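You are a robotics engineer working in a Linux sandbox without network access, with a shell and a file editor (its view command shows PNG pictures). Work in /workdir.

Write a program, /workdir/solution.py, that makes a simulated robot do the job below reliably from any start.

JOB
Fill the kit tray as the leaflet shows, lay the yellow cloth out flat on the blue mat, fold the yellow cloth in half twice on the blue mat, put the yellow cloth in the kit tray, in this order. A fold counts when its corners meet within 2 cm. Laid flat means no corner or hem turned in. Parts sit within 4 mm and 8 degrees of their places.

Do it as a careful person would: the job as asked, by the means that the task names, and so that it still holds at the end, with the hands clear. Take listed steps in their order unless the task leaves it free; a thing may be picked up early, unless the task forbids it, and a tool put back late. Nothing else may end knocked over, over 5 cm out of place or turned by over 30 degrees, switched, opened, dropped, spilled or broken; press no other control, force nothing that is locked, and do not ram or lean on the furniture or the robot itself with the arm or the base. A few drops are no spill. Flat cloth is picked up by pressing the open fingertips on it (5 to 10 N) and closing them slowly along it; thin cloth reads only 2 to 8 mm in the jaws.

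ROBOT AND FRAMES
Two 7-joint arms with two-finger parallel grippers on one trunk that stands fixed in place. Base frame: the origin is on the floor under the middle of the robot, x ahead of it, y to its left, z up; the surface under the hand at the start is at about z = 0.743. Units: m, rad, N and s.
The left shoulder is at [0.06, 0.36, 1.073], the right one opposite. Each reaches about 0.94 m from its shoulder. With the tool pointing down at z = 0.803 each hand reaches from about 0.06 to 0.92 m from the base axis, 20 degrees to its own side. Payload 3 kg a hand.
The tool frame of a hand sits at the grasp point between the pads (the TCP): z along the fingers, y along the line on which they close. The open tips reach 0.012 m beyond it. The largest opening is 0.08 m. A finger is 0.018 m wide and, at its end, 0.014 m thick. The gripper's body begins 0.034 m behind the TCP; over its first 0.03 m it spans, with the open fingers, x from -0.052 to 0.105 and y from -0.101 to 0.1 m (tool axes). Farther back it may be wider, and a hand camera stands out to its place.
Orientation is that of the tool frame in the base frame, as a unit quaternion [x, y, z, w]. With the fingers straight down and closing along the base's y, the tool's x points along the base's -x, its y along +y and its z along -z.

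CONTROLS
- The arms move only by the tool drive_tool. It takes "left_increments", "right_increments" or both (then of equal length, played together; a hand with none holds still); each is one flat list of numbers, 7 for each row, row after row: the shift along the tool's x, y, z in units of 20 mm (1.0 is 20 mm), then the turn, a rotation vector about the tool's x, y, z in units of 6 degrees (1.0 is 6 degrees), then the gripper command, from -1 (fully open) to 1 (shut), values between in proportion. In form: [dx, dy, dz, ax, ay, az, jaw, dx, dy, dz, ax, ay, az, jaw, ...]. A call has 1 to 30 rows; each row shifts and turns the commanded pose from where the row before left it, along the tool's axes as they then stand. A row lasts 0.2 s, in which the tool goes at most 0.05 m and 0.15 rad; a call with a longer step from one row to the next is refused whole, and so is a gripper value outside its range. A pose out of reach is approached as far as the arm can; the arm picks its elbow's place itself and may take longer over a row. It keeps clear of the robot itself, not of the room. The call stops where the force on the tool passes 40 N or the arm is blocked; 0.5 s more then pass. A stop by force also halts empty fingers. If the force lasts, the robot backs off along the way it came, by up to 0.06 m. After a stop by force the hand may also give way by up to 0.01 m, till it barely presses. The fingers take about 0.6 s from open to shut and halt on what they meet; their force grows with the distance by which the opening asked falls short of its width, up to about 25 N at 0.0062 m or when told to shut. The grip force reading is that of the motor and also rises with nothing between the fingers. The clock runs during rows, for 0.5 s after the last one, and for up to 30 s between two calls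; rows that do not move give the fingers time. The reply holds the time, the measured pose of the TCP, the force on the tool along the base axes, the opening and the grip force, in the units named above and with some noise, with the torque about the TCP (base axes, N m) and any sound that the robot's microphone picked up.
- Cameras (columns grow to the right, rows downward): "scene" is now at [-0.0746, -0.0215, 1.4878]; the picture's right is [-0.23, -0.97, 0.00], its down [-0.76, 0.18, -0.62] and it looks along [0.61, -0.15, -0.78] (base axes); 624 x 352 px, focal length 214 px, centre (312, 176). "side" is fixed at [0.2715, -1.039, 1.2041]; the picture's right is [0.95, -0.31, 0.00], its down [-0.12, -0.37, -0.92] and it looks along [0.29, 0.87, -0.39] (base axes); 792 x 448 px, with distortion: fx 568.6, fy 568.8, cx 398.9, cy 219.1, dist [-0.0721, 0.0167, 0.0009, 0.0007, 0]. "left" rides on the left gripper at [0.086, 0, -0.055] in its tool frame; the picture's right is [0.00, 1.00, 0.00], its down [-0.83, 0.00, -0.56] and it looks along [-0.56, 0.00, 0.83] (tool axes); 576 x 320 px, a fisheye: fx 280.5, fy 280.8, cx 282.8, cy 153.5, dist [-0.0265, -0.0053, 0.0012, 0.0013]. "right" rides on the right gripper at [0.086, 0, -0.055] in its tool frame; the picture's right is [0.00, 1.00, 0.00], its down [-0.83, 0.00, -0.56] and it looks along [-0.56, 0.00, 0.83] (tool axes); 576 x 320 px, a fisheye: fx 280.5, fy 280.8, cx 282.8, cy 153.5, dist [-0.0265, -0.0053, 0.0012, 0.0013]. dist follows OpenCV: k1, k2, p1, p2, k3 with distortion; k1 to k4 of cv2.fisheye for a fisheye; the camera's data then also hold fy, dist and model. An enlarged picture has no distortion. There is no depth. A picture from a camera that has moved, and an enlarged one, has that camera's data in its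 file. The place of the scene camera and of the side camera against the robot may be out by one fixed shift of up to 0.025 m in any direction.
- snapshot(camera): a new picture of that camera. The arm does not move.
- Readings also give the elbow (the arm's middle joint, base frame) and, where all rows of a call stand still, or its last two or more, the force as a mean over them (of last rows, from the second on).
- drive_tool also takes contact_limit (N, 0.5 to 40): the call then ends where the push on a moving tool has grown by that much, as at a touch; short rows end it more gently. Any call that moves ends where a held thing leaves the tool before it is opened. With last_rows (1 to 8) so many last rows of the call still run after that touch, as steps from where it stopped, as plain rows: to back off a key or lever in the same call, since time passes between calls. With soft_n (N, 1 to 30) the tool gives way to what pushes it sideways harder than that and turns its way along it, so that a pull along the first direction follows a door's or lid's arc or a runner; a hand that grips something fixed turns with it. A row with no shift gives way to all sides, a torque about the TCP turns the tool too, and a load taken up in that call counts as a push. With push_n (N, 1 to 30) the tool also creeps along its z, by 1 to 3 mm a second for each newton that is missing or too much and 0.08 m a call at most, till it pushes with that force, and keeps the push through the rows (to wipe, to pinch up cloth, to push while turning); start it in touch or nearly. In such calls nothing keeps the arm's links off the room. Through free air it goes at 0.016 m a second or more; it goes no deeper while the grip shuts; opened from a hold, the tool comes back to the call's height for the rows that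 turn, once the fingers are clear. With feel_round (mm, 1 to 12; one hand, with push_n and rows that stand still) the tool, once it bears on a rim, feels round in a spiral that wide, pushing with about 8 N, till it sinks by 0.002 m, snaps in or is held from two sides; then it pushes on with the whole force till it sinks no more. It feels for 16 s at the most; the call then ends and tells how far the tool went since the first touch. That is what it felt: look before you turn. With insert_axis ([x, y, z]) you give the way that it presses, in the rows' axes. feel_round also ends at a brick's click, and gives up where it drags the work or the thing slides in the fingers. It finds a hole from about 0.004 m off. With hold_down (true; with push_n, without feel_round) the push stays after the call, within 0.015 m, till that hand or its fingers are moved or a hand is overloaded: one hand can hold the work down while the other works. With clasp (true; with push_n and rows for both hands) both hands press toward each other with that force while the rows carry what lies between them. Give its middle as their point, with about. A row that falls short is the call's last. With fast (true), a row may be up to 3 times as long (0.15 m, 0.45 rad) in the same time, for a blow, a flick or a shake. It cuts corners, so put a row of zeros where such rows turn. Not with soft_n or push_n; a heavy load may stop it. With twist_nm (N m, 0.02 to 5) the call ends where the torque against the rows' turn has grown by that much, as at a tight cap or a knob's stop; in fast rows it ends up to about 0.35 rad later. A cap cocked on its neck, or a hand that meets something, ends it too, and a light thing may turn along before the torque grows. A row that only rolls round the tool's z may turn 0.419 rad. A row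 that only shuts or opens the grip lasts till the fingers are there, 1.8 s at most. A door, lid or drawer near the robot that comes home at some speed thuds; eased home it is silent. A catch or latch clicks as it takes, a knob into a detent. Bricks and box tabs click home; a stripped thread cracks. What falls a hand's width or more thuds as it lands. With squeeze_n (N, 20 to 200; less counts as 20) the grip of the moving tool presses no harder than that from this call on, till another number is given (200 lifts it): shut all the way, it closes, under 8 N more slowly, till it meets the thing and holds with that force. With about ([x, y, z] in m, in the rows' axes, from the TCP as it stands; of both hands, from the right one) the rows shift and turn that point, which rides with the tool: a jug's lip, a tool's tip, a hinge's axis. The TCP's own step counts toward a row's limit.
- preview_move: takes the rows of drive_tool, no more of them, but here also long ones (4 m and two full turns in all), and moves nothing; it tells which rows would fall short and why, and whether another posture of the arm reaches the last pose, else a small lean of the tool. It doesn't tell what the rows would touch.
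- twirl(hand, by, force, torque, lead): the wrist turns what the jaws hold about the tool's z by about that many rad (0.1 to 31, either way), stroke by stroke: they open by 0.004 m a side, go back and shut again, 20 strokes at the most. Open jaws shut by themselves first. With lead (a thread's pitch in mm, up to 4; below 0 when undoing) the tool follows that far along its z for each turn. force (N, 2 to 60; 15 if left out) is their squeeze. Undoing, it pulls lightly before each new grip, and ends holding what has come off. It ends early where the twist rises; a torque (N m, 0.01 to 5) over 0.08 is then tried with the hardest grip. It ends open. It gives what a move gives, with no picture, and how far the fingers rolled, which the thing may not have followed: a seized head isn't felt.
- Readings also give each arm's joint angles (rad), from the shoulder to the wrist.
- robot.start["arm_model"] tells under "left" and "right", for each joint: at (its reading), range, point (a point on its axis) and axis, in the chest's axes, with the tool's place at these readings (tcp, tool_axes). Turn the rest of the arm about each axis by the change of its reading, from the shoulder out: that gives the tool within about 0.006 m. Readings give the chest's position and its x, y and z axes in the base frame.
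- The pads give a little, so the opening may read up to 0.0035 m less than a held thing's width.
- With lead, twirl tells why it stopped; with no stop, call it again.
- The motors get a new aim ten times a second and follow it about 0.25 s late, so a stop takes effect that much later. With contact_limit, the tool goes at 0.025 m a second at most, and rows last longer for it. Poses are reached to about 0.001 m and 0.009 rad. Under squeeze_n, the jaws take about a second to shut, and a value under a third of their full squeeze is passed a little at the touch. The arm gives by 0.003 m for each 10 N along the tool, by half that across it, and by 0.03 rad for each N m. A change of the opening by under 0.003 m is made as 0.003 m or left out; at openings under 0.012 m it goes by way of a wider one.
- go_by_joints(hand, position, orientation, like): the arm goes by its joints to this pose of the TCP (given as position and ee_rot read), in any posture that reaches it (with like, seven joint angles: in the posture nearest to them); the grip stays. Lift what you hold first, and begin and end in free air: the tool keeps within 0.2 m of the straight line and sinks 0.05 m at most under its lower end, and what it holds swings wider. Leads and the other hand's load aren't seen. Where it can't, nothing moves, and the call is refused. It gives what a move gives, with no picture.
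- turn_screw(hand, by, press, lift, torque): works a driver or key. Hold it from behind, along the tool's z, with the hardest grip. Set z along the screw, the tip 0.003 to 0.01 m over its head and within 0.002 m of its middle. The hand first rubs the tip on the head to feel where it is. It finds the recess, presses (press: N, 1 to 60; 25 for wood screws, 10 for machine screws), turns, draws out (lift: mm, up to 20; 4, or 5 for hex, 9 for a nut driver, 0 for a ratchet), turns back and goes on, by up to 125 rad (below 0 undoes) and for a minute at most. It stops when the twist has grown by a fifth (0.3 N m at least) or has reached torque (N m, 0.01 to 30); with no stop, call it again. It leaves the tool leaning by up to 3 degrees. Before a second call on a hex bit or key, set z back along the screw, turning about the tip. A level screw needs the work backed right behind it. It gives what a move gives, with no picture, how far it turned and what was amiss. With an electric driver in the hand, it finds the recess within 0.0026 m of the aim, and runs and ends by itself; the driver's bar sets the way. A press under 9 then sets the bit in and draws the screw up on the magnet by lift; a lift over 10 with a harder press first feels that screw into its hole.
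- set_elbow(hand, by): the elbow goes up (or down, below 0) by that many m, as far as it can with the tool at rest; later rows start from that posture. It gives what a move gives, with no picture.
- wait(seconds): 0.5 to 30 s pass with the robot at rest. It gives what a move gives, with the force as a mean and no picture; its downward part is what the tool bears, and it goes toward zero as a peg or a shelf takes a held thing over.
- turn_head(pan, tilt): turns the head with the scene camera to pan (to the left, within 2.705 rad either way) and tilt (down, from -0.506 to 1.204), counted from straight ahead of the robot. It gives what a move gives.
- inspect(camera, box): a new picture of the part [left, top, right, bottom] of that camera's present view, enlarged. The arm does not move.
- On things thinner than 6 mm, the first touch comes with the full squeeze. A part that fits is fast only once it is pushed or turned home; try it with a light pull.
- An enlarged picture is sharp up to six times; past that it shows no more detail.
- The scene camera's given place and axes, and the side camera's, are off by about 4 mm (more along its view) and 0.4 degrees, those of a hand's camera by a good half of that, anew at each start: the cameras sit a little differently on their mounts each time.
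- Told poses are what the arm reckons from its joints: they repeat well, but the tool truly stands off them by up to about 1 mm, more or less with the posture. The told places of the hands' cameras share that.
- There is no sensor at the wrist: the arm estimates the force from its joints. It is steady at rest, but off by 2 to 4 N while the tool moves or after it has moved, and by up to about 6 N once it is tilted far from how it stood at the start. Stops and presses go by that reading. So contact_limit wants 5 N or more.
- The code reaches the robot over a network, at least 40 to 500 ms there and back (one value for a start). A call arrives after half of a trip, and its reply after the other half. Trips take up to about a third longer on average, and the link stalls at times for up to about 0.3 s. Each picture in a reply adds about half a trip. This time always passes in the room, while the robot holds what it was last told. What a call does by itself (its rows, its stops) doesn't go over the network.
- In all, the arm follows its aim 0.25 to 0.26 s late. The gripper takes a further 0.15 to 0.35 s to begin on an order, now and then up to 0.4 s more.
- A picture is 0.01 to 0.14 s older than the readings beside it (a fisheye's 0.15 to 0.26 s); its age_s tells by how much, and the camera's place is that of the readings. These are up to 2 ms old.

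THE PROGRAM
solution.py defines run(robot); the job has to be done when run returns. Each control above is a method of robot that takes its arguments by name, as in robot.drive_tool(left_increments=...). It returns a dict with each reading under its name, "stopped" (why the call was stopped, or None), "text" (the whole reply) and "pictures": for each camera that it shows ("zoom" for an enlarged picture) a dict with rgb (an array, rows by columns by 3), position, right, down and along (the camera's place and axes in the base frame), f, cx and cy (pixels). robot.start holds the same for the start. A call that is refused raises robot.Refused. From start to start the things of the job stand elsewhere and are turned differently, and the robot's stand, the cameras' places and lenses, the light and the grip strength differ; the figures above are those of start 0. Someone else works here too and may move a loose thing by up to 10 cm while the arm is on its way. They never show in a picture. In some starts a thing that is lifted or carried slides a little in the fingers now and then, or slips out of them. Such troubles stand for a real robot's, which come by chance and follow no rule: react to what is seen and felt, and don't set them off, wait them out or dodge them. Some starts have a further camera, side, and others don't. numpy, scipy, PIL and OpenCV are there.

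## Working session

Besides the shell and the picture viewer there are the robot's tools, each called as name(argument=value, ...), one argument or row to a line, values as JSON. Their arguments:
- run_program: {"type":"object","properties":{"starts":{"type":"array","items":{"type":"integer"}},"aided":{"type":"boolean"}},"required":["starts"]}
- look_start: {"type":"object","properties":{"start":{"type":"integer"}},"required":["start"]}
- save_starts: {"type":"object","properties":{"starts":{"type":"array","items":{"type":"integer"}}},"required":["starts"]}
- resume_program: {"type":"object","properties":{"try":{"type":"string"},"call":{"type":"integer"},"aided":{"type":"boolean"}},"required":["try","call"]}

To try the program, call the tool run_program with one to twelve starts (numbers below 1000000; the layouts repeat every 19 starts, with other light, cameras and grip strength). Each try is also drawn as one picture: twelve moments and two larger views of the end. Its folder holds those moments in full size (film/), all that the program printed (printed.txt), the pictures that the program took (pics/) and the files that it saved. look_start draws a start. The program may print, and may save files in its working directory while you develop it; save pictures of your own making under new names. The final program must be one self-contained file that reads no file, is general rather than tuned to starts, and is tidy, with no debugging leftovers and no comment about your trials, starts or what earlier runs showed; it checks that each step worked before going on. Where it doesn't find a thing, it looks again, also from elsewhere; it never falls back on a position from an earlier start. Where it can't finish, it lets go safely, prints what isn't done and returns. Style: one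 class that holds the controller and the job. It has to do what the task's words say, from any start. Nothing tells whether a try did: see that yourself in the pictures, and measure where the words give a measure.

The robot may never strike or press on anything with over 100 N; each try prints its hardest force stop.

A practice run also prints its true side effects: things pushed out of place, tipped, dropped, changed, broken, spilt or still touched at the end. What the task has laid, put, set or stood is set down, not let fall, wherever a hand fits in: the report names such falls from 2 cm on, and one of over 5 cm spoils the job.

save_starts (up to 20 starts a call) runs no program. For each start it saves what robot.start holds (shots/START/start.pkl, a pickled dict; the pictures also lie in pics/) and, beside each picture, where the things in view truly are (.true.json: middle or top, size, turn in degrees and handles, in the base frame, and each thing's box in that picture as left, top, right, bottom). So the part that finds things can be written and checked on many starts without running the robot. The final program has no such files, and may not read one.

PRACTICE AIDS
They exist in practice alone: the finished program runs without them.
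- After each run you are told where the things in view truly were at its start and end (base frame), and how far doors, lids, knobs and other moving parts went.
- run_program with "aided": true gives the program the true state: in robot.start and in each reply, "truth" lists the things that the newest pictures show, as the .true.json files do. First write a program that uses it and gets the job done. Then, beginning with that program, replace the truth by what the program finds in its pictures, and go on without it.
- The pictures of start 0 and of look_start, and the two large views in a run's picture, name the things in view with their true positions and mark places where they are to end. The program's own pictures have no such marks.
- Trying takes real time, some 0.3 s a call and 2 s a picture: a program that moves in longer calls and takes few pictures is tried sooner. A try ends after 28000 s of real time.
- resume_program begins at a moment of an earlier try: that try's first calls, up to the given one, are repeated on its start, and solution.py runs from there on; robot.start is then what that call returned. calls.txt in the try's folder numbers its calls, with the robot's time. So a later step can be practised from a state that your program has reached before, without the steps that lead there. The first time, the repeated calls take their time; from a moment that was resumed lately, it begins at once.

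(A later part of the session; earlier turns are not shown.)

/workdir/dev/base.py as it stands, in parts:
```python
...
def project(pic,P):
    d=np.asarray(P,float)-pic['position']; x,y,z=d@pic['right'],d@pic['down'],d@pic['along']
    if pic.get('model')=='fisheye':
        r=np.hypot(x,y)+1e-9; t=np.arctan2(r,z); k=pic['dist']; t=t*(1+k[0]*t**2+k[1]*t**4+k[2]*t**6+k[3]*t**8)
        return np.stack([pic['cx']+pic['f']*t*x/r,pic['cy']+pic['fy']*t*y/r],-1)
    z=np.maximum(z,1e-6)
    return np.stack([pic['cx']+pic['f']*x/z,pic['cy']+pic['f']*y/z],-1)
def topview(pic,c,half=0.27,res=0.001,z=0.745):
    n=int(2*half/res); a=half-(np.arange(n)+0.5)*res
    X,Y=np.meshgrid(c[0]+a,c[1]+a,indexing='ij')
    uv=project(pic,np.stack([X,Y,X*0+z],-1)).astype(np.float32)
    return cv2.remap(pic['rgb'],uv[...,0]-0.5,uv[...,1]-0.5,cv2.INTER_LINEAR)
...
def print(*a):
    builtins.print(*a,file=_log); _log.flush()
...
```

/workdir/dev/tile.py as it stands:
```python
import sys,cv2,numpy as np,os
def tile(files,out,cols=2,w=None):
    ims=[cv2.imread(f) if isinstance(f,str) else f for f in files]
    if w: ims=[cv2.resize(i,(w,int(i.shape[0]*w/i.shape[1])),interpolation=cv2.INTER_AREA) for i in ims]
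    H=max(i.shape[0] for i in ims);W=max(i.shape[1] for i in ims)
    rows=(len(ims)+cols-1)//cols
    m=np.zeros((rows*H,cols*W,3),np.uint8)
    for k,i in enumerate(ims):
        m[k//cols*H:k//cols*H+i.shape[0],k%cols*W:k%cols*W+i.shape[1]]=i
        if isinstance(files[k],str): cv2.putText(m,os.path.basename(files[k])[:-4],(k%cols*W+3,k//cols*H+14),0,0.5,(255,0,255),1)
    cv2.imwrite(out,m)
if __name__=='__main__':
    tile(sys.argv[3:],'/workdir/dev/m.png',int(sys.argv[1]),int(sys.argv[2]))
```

View /workdir/dev/m.png

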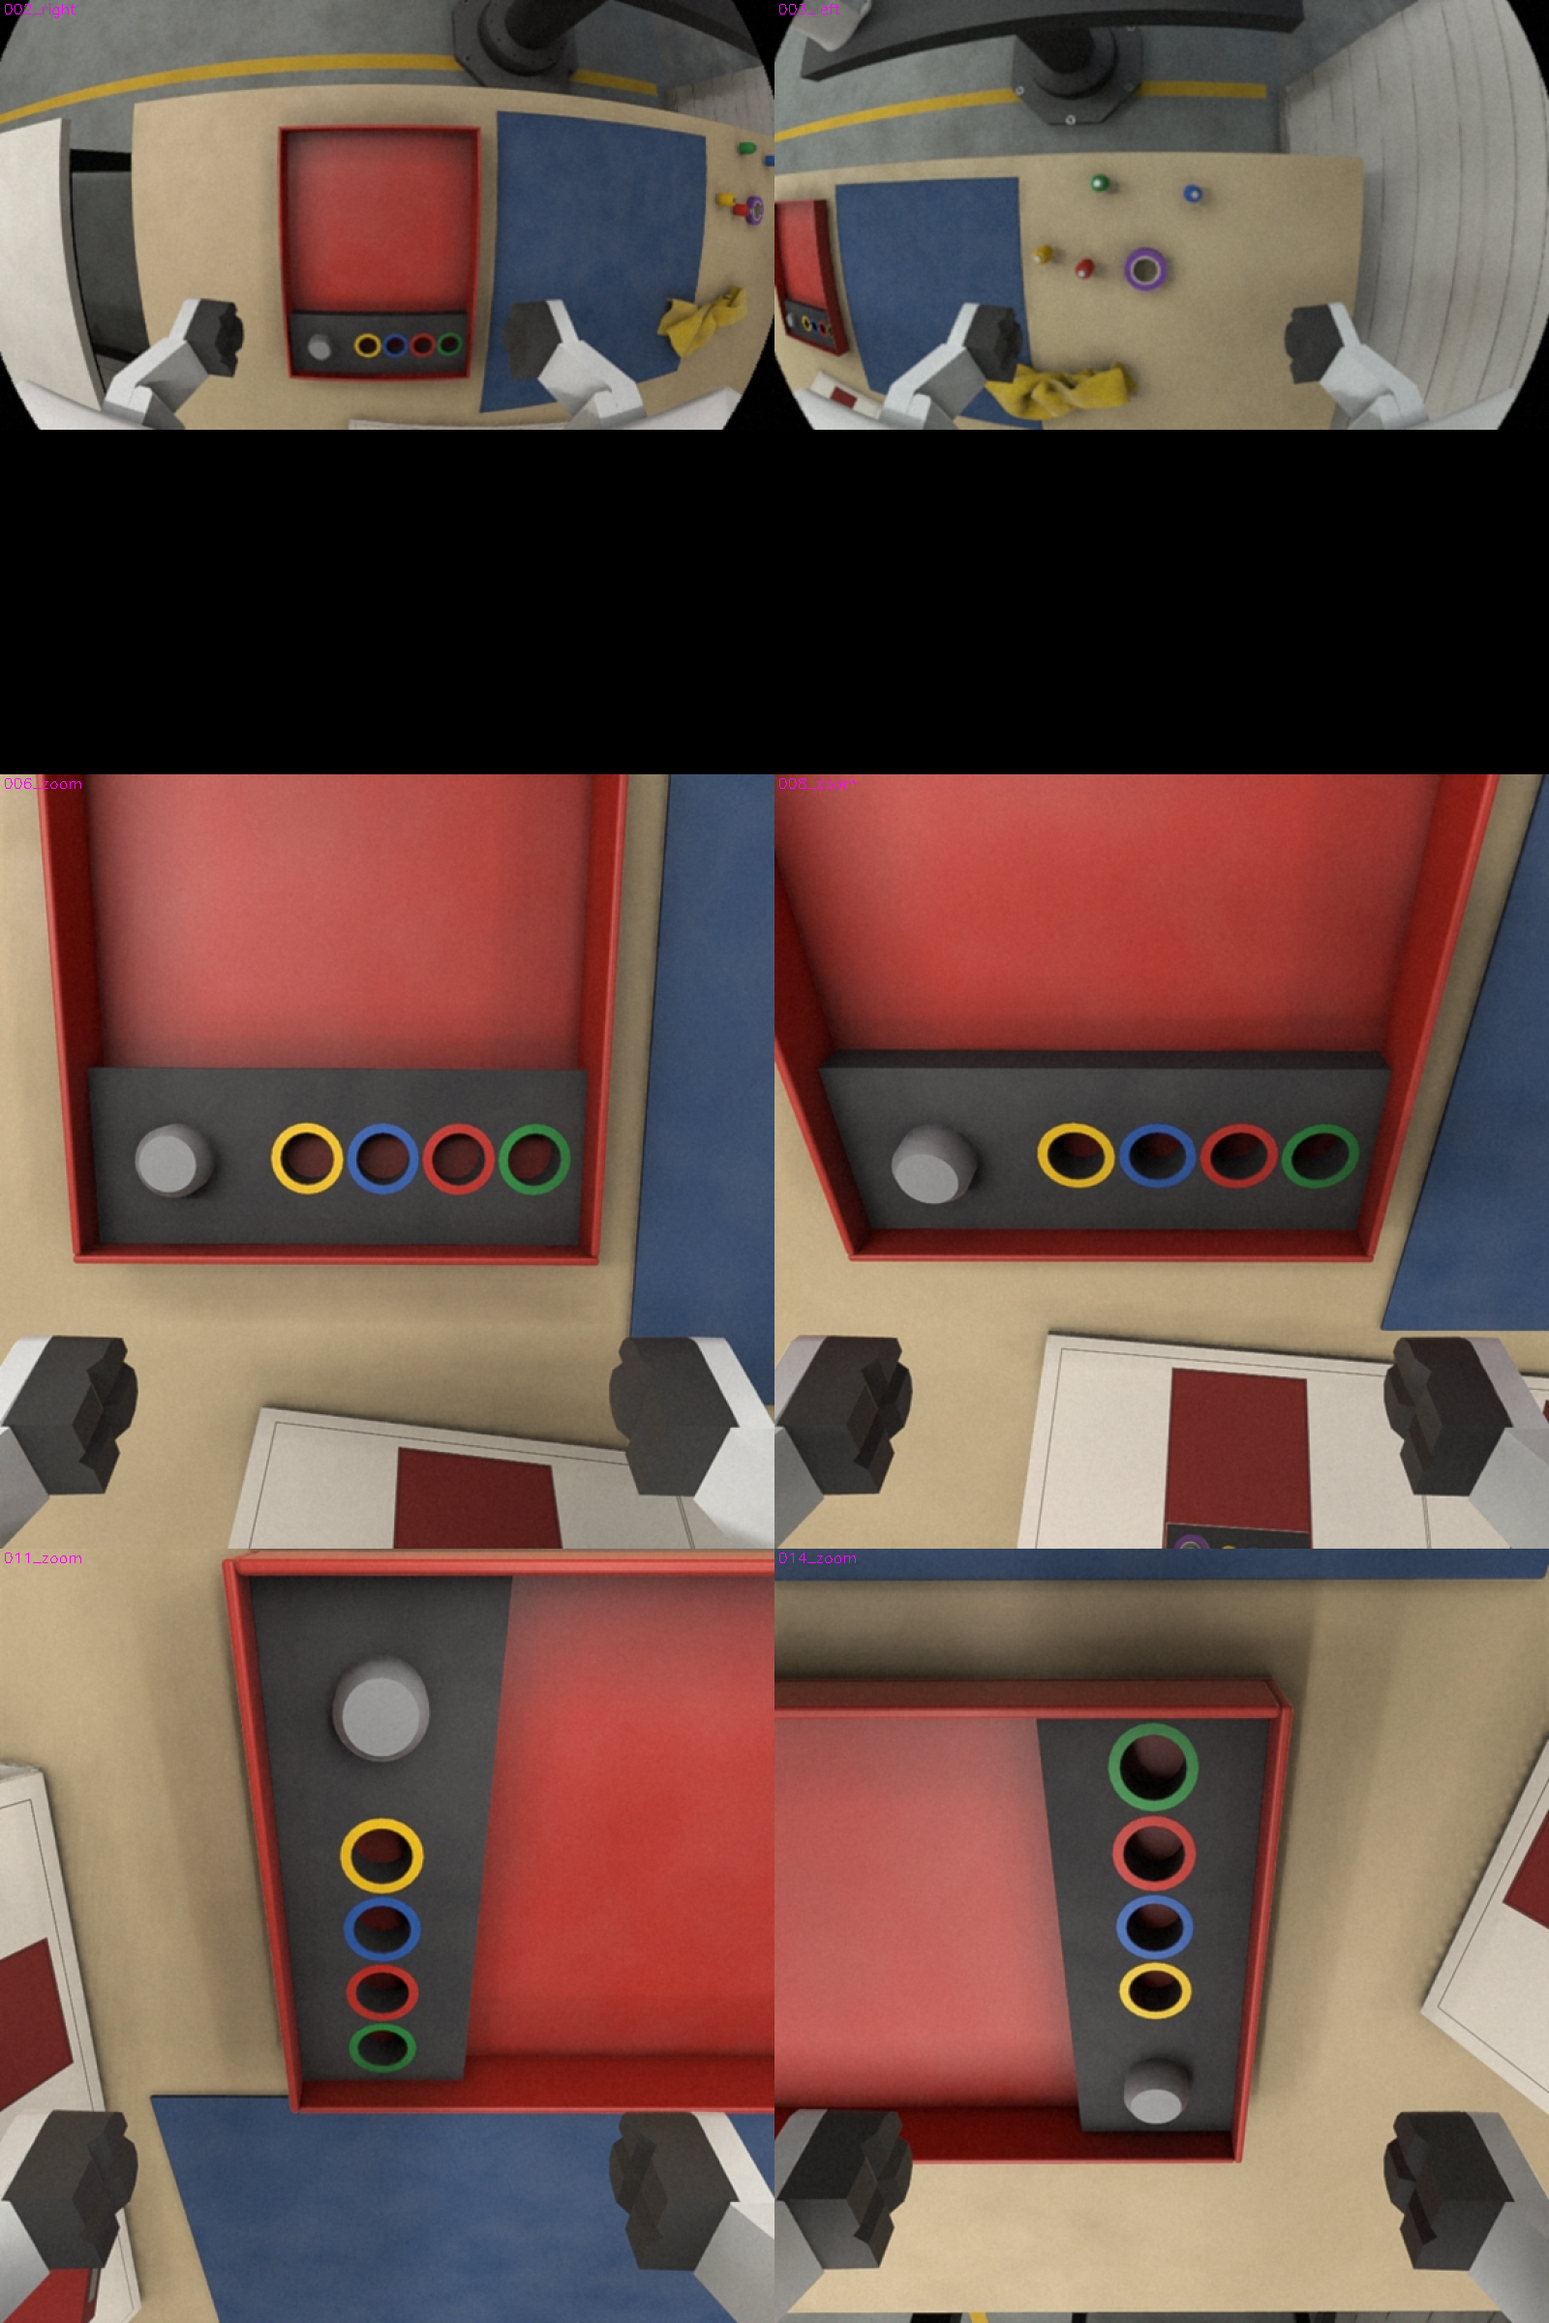

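```bash
cd /workdir; cat > dev/rack.py <<'EOF'
import pickle,numpy as np,cv2,sys
from scipy.spatial.transform import Rotation as Rot
from scipy.optimize import least_squares
exec(open('dev/base.py').read().split('class X')[0])
for run,tray in (('020_start0',(0.58,-0.465)),('020_start7',(0.53,-0.515))):
    V=pickle.load(open(f'runs/{run}/views.pkl','rb'))
    print({k:(v if k!='rgb' else v.shape) for k,v in V[2][0].items()})
    print({k:(v if k!='rgb' else v.shape) for k,v in V[0][0].items()})
    ims=[]
    for pic,p,q in V[2:]:
        im=topview(pic,(tray[0]+0.11,tray[1]),0.125,0.00025,0.762)[300:700]
        ims.append(im)
        hsv=cv2.cvtColor(im,cv2.COLOR_RGB2HSV).astype(int)
        out=[]
        for name,h0 in (('yellow',22),('blue',108),('red',0),('green',66)):
            m=((np.abs((hsv[...,0]-h0+90)%180-90)<12)&(hsv[...,1]>90)&(hsv[...,2]>80)).astype(np.uint8)
            cs,hi=cv2.findContours(m,cv2.RETR_CCOMP,cv2.CHAIN_APPROX_NONE)
            for c,h in zip(cs,hi[0]):
                if len(c)>100:
                    (x,y),(a,b),_=cv2.fitEllipse(c)
                    if abs(a-b)<10 and 80<a<150: out.append((name,round(tray[0]+0.11+0.125-(y+300+.5)*.00025,4),round(tray[1]+0.125-(x+.5)*.00025,4),round(a/4,1),round(b/4,1)))
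        print(out)
    cv2.imwrite(f'dev/{run}.png',np.vstack(ims)[...,::-1])
EOF
python3 dev/rack.py; ls shots/5/pics; ls start0/pics; ls pics | head -30
```

```text
{'position': array([ 0.6467, -0.4463,  1.0422]), 'right': array([-3.e-03,  1.e+00,  2.e-04]), 'down': array([0.9873, 0.003 , 0.1587]), 'along': array([ 1.587e-01,  7.000e-04, -9.873e-01]), 'f': 467.5, 'cx': 287.4, 'cy': 289.2, 'age_s': 0.212, 'rgb': (576, 576, 3)}
{'position': array([ 0.483 , -0.4659,  1.1906]), 'right': array([-4.0e-04,  1.0e+00, -3.6e-03]), 'down': array([9.97e-01, 7.00e-04, 7.67e-02]), 'along': array([ 0.0767, -0.0036, -0.997 ]), 'f': 280.5, 'cx': 282.8, 'cy': 153.5, 'fy': 280.8, 'dist': array([-0.0265, -0.0053,  0.0012,  0.0013]), 'model': 'fisheye', 'age_s': 0.202, 'rgb': (320, 576, 3)}
[('yellow', 0.6899, -0.4818, 33.5, 33.5), ('yellow', 0.6899, -0.482, 22.9, 23.4), ('blue', 0.69, -0.4476, 32.8, 32.9), ('blue', 0.6899, -0.4477, 23.6, 23.8), ('red', 0.69, -0.4135, 33.3, 33.4), ('red', 0.69, -0.4135, 23.4, 23.4), ('green', 0.69, -0.3794, 32.2, 32.3), ('green', 0.69, -0.3793, 24.1, 24.2)]
[('yellow', 0.6904, -0.4814, 33.0, 33.3), ('yellow', 0.6904, -0.4815, 23.2, 23.5), ('blue', 0.6904, -0.4473, 32.7, 32.8), ('blue', 0.6904, -0.4473, 23.8, 24.0), ('red', 0.6905, -0.4132, 32.8, 33.1), ('red', 0.6904, -0.4132, 23.5, 23.8), ('green', 0.6905, -0.3793, 31.5, 31.6), ('green', 0.6905, -0.3789, 24.7, 24.8)]
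[('yellow', 0.6922, -0.4798, 33.0, 33.2), ('yellow', 0.6923, -0.4798, 23.2, 23.5), ('blue', 0.6923, -0.4457, 32.7, 32.9), ('blue', 0.6923, -0.4458, 23.6, 23.8), ('red', 0.6924, -0.4117, 33.1, 33.5), ('red', 0.6923, -0.4118, 23.1, 23.5), ('green', 0.6924, -0.3779, 31.8, 32.1), ('green', 0.6925, -0.3776, 24.2, 24.5)]
[('yellow', 0.6882, -0.4792, 33.4, 33.9), ('yellow', 0.6882, -0.4792, 22.8, 23.4), ('blue', 0.6883, -0.445, 32.4, 32.6), ('blue', 0.6883, -0.4448, 23.6, 24.0), ('red', 0.6883, -0.411, 32.9, 33.2), ('green', 0.6884, -0.377, 31.2, 31.3), ('green', 0.6883, -0.3765, 24.5, 24.8)]
{'position': array([ 0.5971, -0.4965,  1.0427]), 'right': array([-1.6e-03,  1.0e+00, -6.0e-04]), 'down': array([0.9876, 0.0018, 0.1569]), 'along': array([ 1.569e-01, -3.000e-04, -9.876e-01]), 'f': 467.5, 'cx': 287.4, 'cy': 289.2, 'age_s': 0.249, 'rgb': (576, 576, 3)}
{'position': array([ 0.4336, -0.5165,  1.1912]), 'right': array([-0.0018,  1.    ,  0.0028]), 'down': array([0.9975, 0.0016, 0.0705]), 'along': array([ 0.0705,  0.0029, -0.9975]), 'f': 280.5, 'cx': 282.8, 'cy': 153.5, 'fy': 280.8, 'dist': array([-0.0265, -0.0053,  0.0012,  0.0013]), 'model': 'fisheye', 'age_s': 0.252, 'rgb': (320, 576, 3)}
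[('yellow', 0.6411, -0.5315, 32.6, 32.6), ('yellow', 0.6411, -0.5316, 23.8, 23.9), ('blue', 0.6411, -0.4973, 32.2, 32.2), ('blue', 0.6411, -0.4973, 24.3, 24.4), ('red', 0.6411, -0.4632, 32.5, 32.6), ('red', 0.641, -0.4632, 24.0, 24.0), ('green', 0.641, -0.4292, 31.5, 31.7), ('green', 0.6411, -0.4289, 24.7, 24.9)]
[('yellow', 0.6416, -0.5308, 32.7, 33.0), ('yellow', 0.6415, -0.5308, 23.6, 23.9), ('blue', 0.6415, -0.4966, 32.5, 32.6), ('blue', 0.6414, -0.4966, 24.1, 24.2), ('red', 0.6414, -0.4624, 32.7, 33.0), ('red', 0.6413, -0.4624, 23.8, 24.0), ('green', 0.6413, -0.4285, 31.5, 31.7), ('green', 0.6414, -0.4281, 24.7, 24.8)]
[('yellow', 0.6418, -0.5288, 32.4, 32.6), ('yellow', 0.6418, -0.5288, 23.9, 24.1), ('blue', 0.6417, -0.4946, 31.9, 32.0), ('blue', 0.6418, -0.4946, 24.5, 24.6), ('red', 0.6417, -0.4604, 32.3, 32.5), ('red', 0.6417, -0.4604, 24.1, 24.2), ('green', 0.6414, -0.427, 27.3, 29.0)]
[('yellow', 0.6395, -0.5312, 33.2, 33.5), ('yellow', 0.6396, -0.5311, 23.4, 23.8), ('blue', 0.6396, -0.4968, 32.2, 32.5), ('blue', 0.6396, -0.4967, 23.9, 24.4), ('red', 0.6395, -0.4627, 33.1, 33.2), ('red', 0.6394, -0.463, 22.6, 24.2), ('green', 0.6395, -0.4285, 31.3, 31.4), ('green', 0.6395, -0.4281, 24.7, 24.9)]
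000_left.json
000_left.png
000_left.true.json
000_right.json
000_right.png
000_right.true.json
000_scene.json
000_scene.png
000_scene.true.json
000_side.json
000_side.png
000_side.true.json
000_left.json
000_left.png
000_right.json
000_right.png
000_scene.json
000_scene.png
000_side.json
000_side.png
```

```bash
cd /workdir; ls runs/ | head -5; ls runs/002_start*/pics runs/002_start*/*.png | head -60; python3 dev/tile.py 1 1000 dev/020_start0.png
```

```text
002_start0
003_start0
004_start0
004_start2
004_start3
runs/002_start0/film.png

runs/002_start0/pics:
000_left.json
000_left.png
000_right.json
000_right.png
000_scene.json
000_scene.png
000_side.json
000_side.png
001_zoom.json
001_zoom.png
003_right.json
003_right.png
004_zoom.json
004_zoom.png
006_right.json
006_right.png
007_zoom.json
007_zoom.png
010_left.json
010_left.png
012_left.json
012_left.png
013_zoom.json
013_zoom.png
015_scene.json
015_scene.png
016_zoom.json
016_zoom.png
```

```bash
cd /workdir; python3 dev/tile.py 2 800 runs/002_start0/pics/001_zoom.png runs/002_start0/pics/004_zoom.png runs/002_start0/pics/007_zoom.png runs/002_start0/pics/013_zoom.png runs/002_start0/pics/016_zoom.png dev/020_start0.png
```

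```text
(no output)
```

View /workdir/dev/m.png

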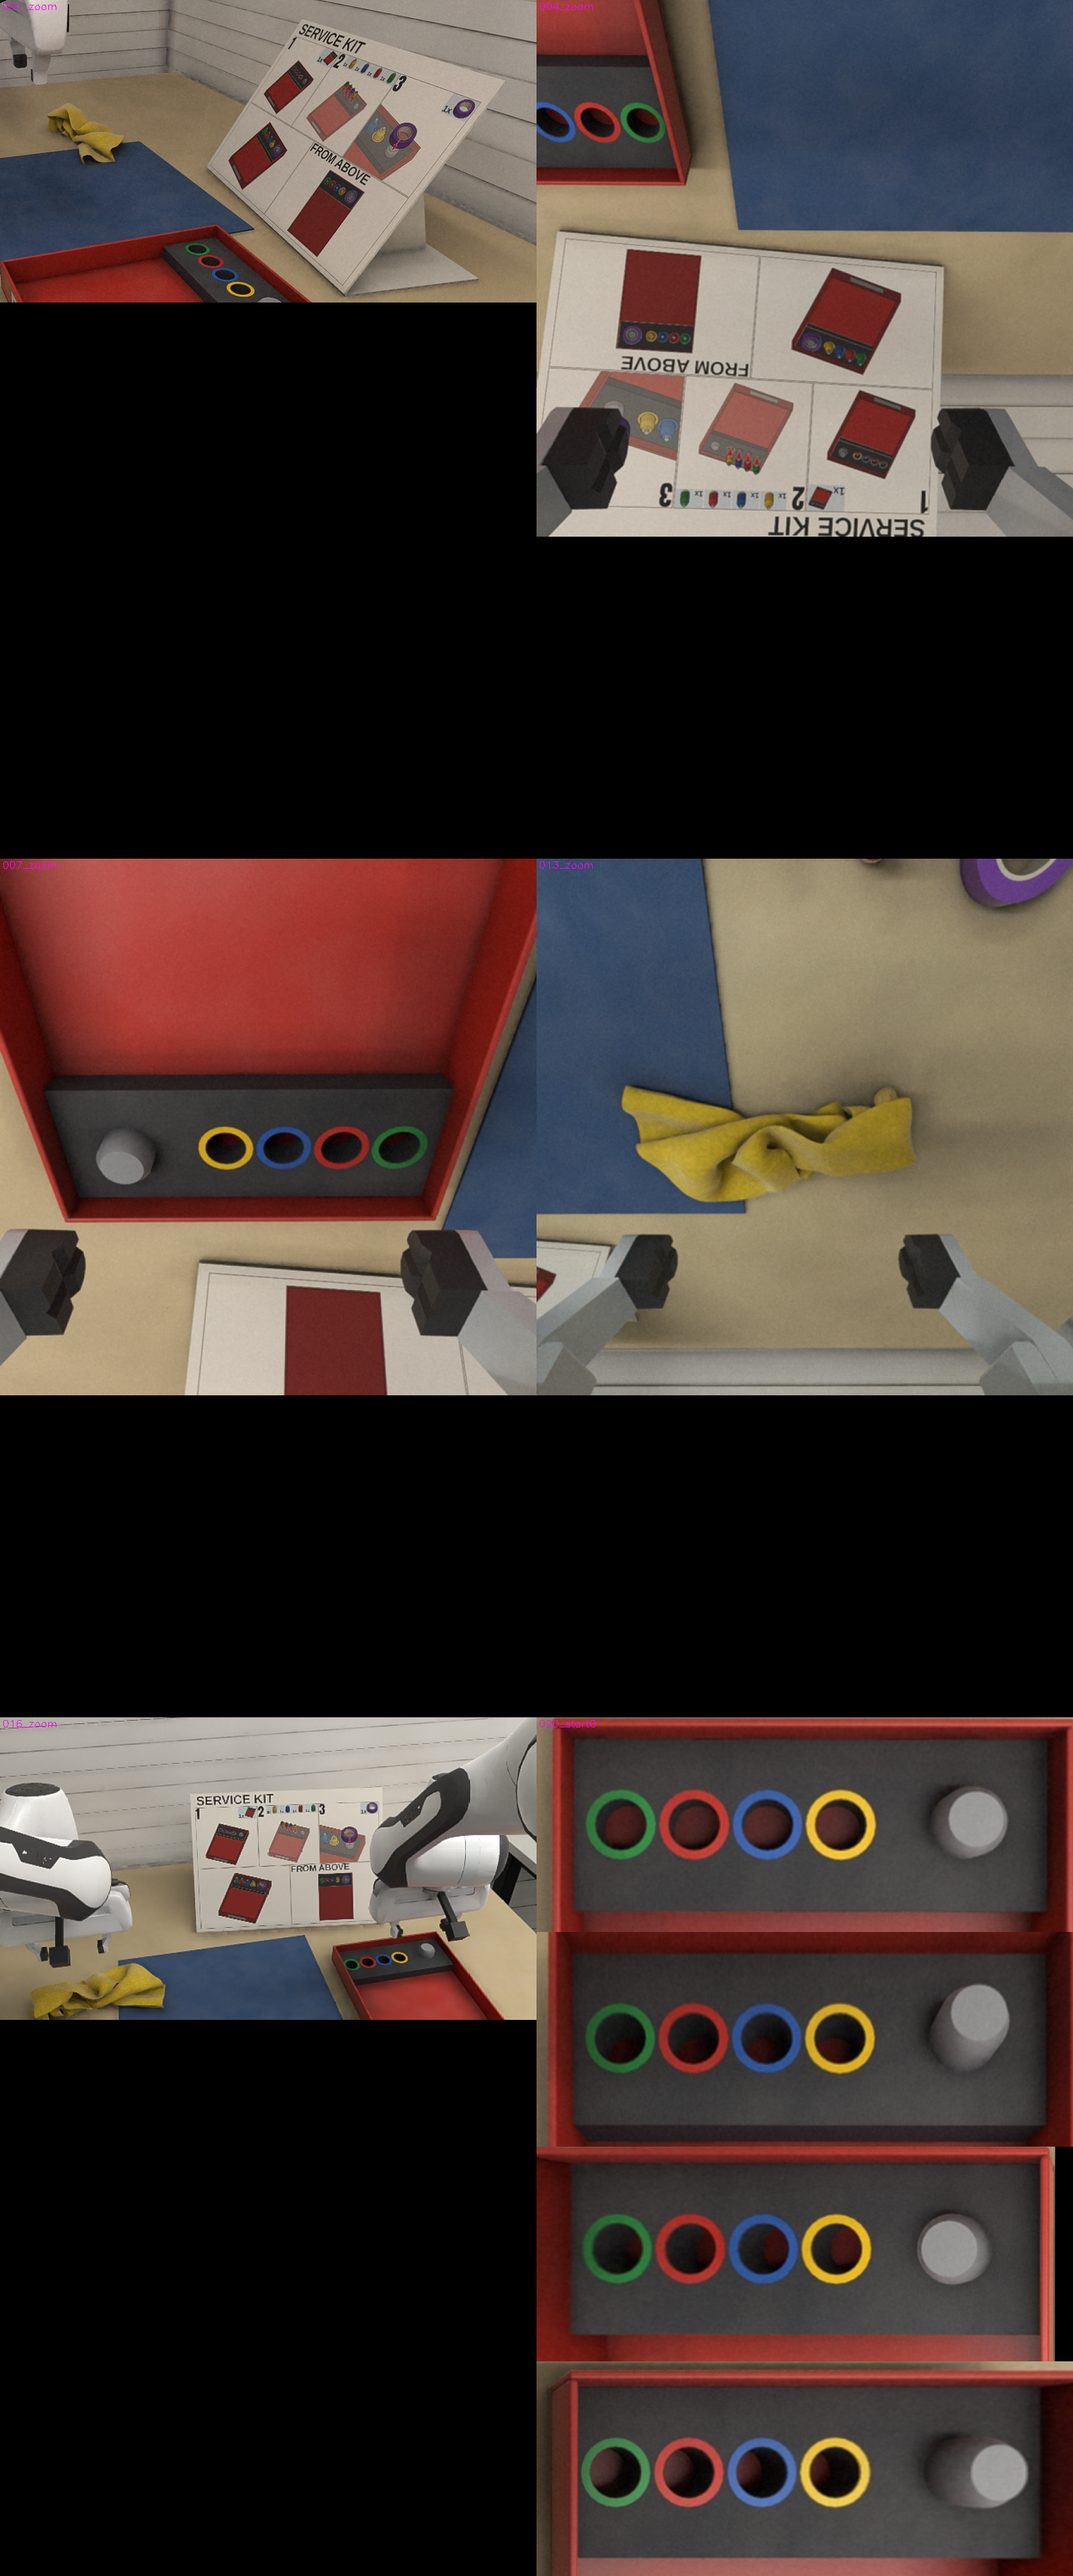

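```bash
cd /workdir; cat > dev/tile.py <<'EOF'
import sys,cv2,numpy as np,os
def tile(files,out='/workdir/dev/m.png',cols=2,w=None):
    ims=[cv2.imread(f) if isinstance(f,str) else f for f in files]
    if w: ims=[cv2.resize(i,(w,int(i.shape[0]*w/i.shape[1])),interpolation=cv2.INTER_AREA) for i in ims]
    W=max(i.shape[1] for i in ims); rows=[]
    for r in range(0,len(ims),cols):
        H=max(i.shape[0] for i in ims[r:r+cols]); m=np.zeros((H,cols*W,3),np.uint8)
        for k,i in enumerate(ims[r:r+cols]):
            m[:i.shape[0],k*W:k*W+i.shape[1]]=i
            if isinstance(files[r+k],str): cv2.putText(m,os.path.basename(files[r+k])[:-4][:28],(k*W+3,i.shape[0]-5),0,0.45,(255,0,255),1)
        rows.append(m)
    cv2.imwrite(out,np.vstack(rows))
if __name__=='__main__':
    tile(sys.argv[3:],'/workdir/dev/m.png',int(sys.argv[1]),int(sys.argv[2]))
EOF
cat > dev/crops.py <<'EOF'
import pickle,numpy as np,cv2,sys,json
sys.path.insert(0,'dev'); from tile import tile
exec(open('dev/base.py').read().split('class X')[0])
ims=[]
for s in range(19):
    st=pickle.load(open(f'shots/{s}/start.pkl','rb')); pic=st['pictures']['left']
    tr=json.load(open(f'shots/{s}/pics/000_left.true.json')); tr=tr['things'] if isinstance(tr,dict) else tr
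    row=[]
    for n in ('yellow service','blue service','red service','green service','purple'):
        t=[t for t in tr if t['name'].startswith(n)]
        if t:
            u=project(pic,t[0]['centre']); row.append(cv2.resize(cv2.getRectSubPix(pic['rgb'],(56,56),(float(u[0]),float(u[1]))),(112,112),interpolation=cv2.INTER_CUBIC)[...,::-1])
        else: row.append(np.zeros((112,112,3),np.uint8))
    ims.append(np.hstack(row))
tile(ims,cols=3)
EOF
python3 dev/crops.py
```

```text
(no output)
```

View /workdir/dev/m.png

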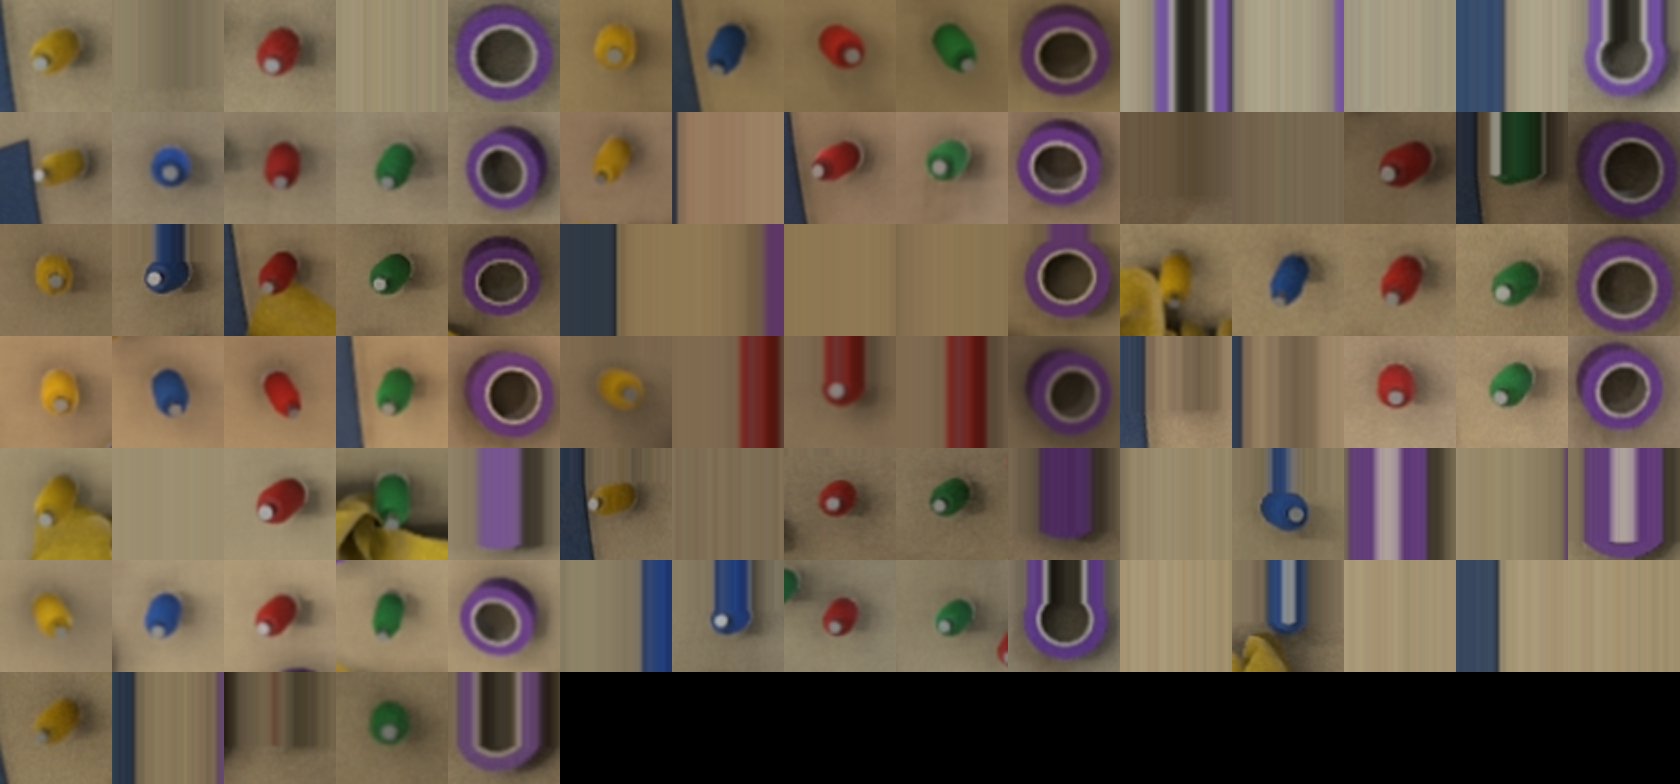

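```bash
cd /workdir; cat > dev/chroma.py <<'EOF'
import pickle,numpy as np,cv2,sys,json,re
exec(open('dev/base.py').read().split('class X')[0])
def ch(v): v=np.array(v,float)+2; return '%5.2f %5.2f %3d'%(np.log(v[0]/v[1]),np.log(v[2]/v[1]),v.max())
def hs(v):
    h=cv2.cvtColor(np.uint8([[v]]),cv2.COLOR_RGB2HSV)[0,0]; return '%3d %3d %3d'%(int(h[0])*2,h[1]/2.55,h[2])
print('    '+' | '.join('%-11s'%n for n in 'finger table mat cloth yellow blue red green tape'.split()))
for s in range(19):
    st=pickle.load(open(f'shots/{s}/start.pkl','rb')); pic=st['pictures']['left']; im=pic['rgb']
    tr=[]
    for c in ('left','scene','right'):
        t=json.load(open(f'shots/{s}/pics/000_{c}.true.json')); tr+=t['things'] if isinstance(t,dict) else t
    T={}
    for t in tr: T.setdefault(t['name'],t)
    def at(P,r=2):
        u=project(pic,P).astype(int)
        if not(3<u[0]<570 and 3<u[1]<316): return None
        return np.median(im[u[1]-r:u[1]+r+1,u[0]-r:u[0]+r+1].reshape(-1,3),0)
    m=np.array(T['blue mat']['top'])
    L=[np.median(im[275:285,112:122].reshape(-1,3),0),at([m[0]+0.05,m[1]+0.62,0.74],5),at(m+[0.0,0.15,0],4),at(T['yellow cloth']['centre'],3)]
    for n in ('yellow','blue','red','green'):
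        L.append(at(np.array(T[n+' service fuse']['centre'])-[0,0,0.003],1) if n+' service fuse' in T else None)
    L.append(at(np.array(T['purple tape roll']['centre'])+[0,0.024,0.009],1))
    print('%2d  '%s+' | '.join(hs(v) if v is not None else ' '*11 for v in L))
EOF
python3 dev/chroma.py
```

```text
    finger      | table       | mat         | cloth       | yellow      | blue        | red         | green       | tape       
 0  160   2 115 |  42  30 125 | 214  43  88 |  44  46 141 |  44  81 132 |             |   4  69 125 |             | 272  52 119
 1   42  19  97 |  38  43 126 | 210  31  64 |  40  70 112 |  40  20 124 | 214  63  74 |   6  81 105 | 120  60  89 | 292  49  84
 2  208  12 173 |  44  21 138 | 218  46  99 |  48  76 105 |             |             |             |             | 266  48 157
 3  216   8 145 |  36  30 136 | 218  43  87 |  46  73 143 |  46  86 126 | 224  27 110 |   2  76 138 | 134  62  93 | 274  50 118
 4  258   6 146 |  30  35 123 | 222  37  72 |  40  69 122 |  42  88 139 |             |   4  78 119 | 124  49  69 | 282  48 110
 5  226   3 109 |  36  34  89 | 216  40  59 |  44  86  76 |             |             |   4  70  90 |             | 280  54  81
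 6   36   9 104 |  34  40 111 | 218  33  71 |  44  75 145 |  36  15 116 | 218  52  71 |   6  83  96 | 122  53  60 | 290  49  81
 7   40  16  92 |  36  42 116 | 212  32  68 |  40  97  44 |             |             |             |             | 294  47  92
 8   46   3 122 |  36  36 133 | 214  37  78 |  44  73 172 |  44  92 145 | 218  66  99 |   4  81 131 | 130  58  91 | 282  52 104
 9   22  10 153 |  32  42 158 | 220  29  87 |  40  70 163 |  42  87 199 | 218  63 119 |   4  83 147 | 122  57 104 | 356  18 149
10   32  12 117 |  34  38 109 | 218  37  64 |  42  74 132 |  42  89 139 |             |  18  12 133 |             | 300  31  83
11  270   3 102 |  34  31 136 | 220  38  99 |  44  79 111 |             |             |   4  66 126 | 126  55  87 | 286  40 106
12  160   1 148 |  40  30 129 | 216  42  90 |  46  71 128 |  46  88 143 |             |   4  72 118 | 132  63 102 |            
13   50   6  94 |  36  36  99 | 218  41  61 |  46  79 129 |  42  94 104 |             |   6  38  79 | 124  50  68 |            
14   60   5 110 |  40  32 121 | 214  41  86 |  46  80  91 |             | 218  68 115 |             |             |            
15  226  11 147 |  36  32 155 | 218  37  98 |  44  66  96 |  44  86 182 | 220  69 125 |   4  78 116 | 132  61  94 | 278  46 119
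16  212  17 146 |  40  25 107 | 218  46  86 |  48  72 139 |             |             |   2  74 117 | 134  59  89 | 268  55 127
17   60   4 143 |  38  32 132 | 216  41  95 |  46  68 158 |             |             |             |             |            
18   50   7  82 |  38  37 101 | 214  38  71 |  42  93  74 |  42  91 119 |             |             | 100  18  99 |            
```

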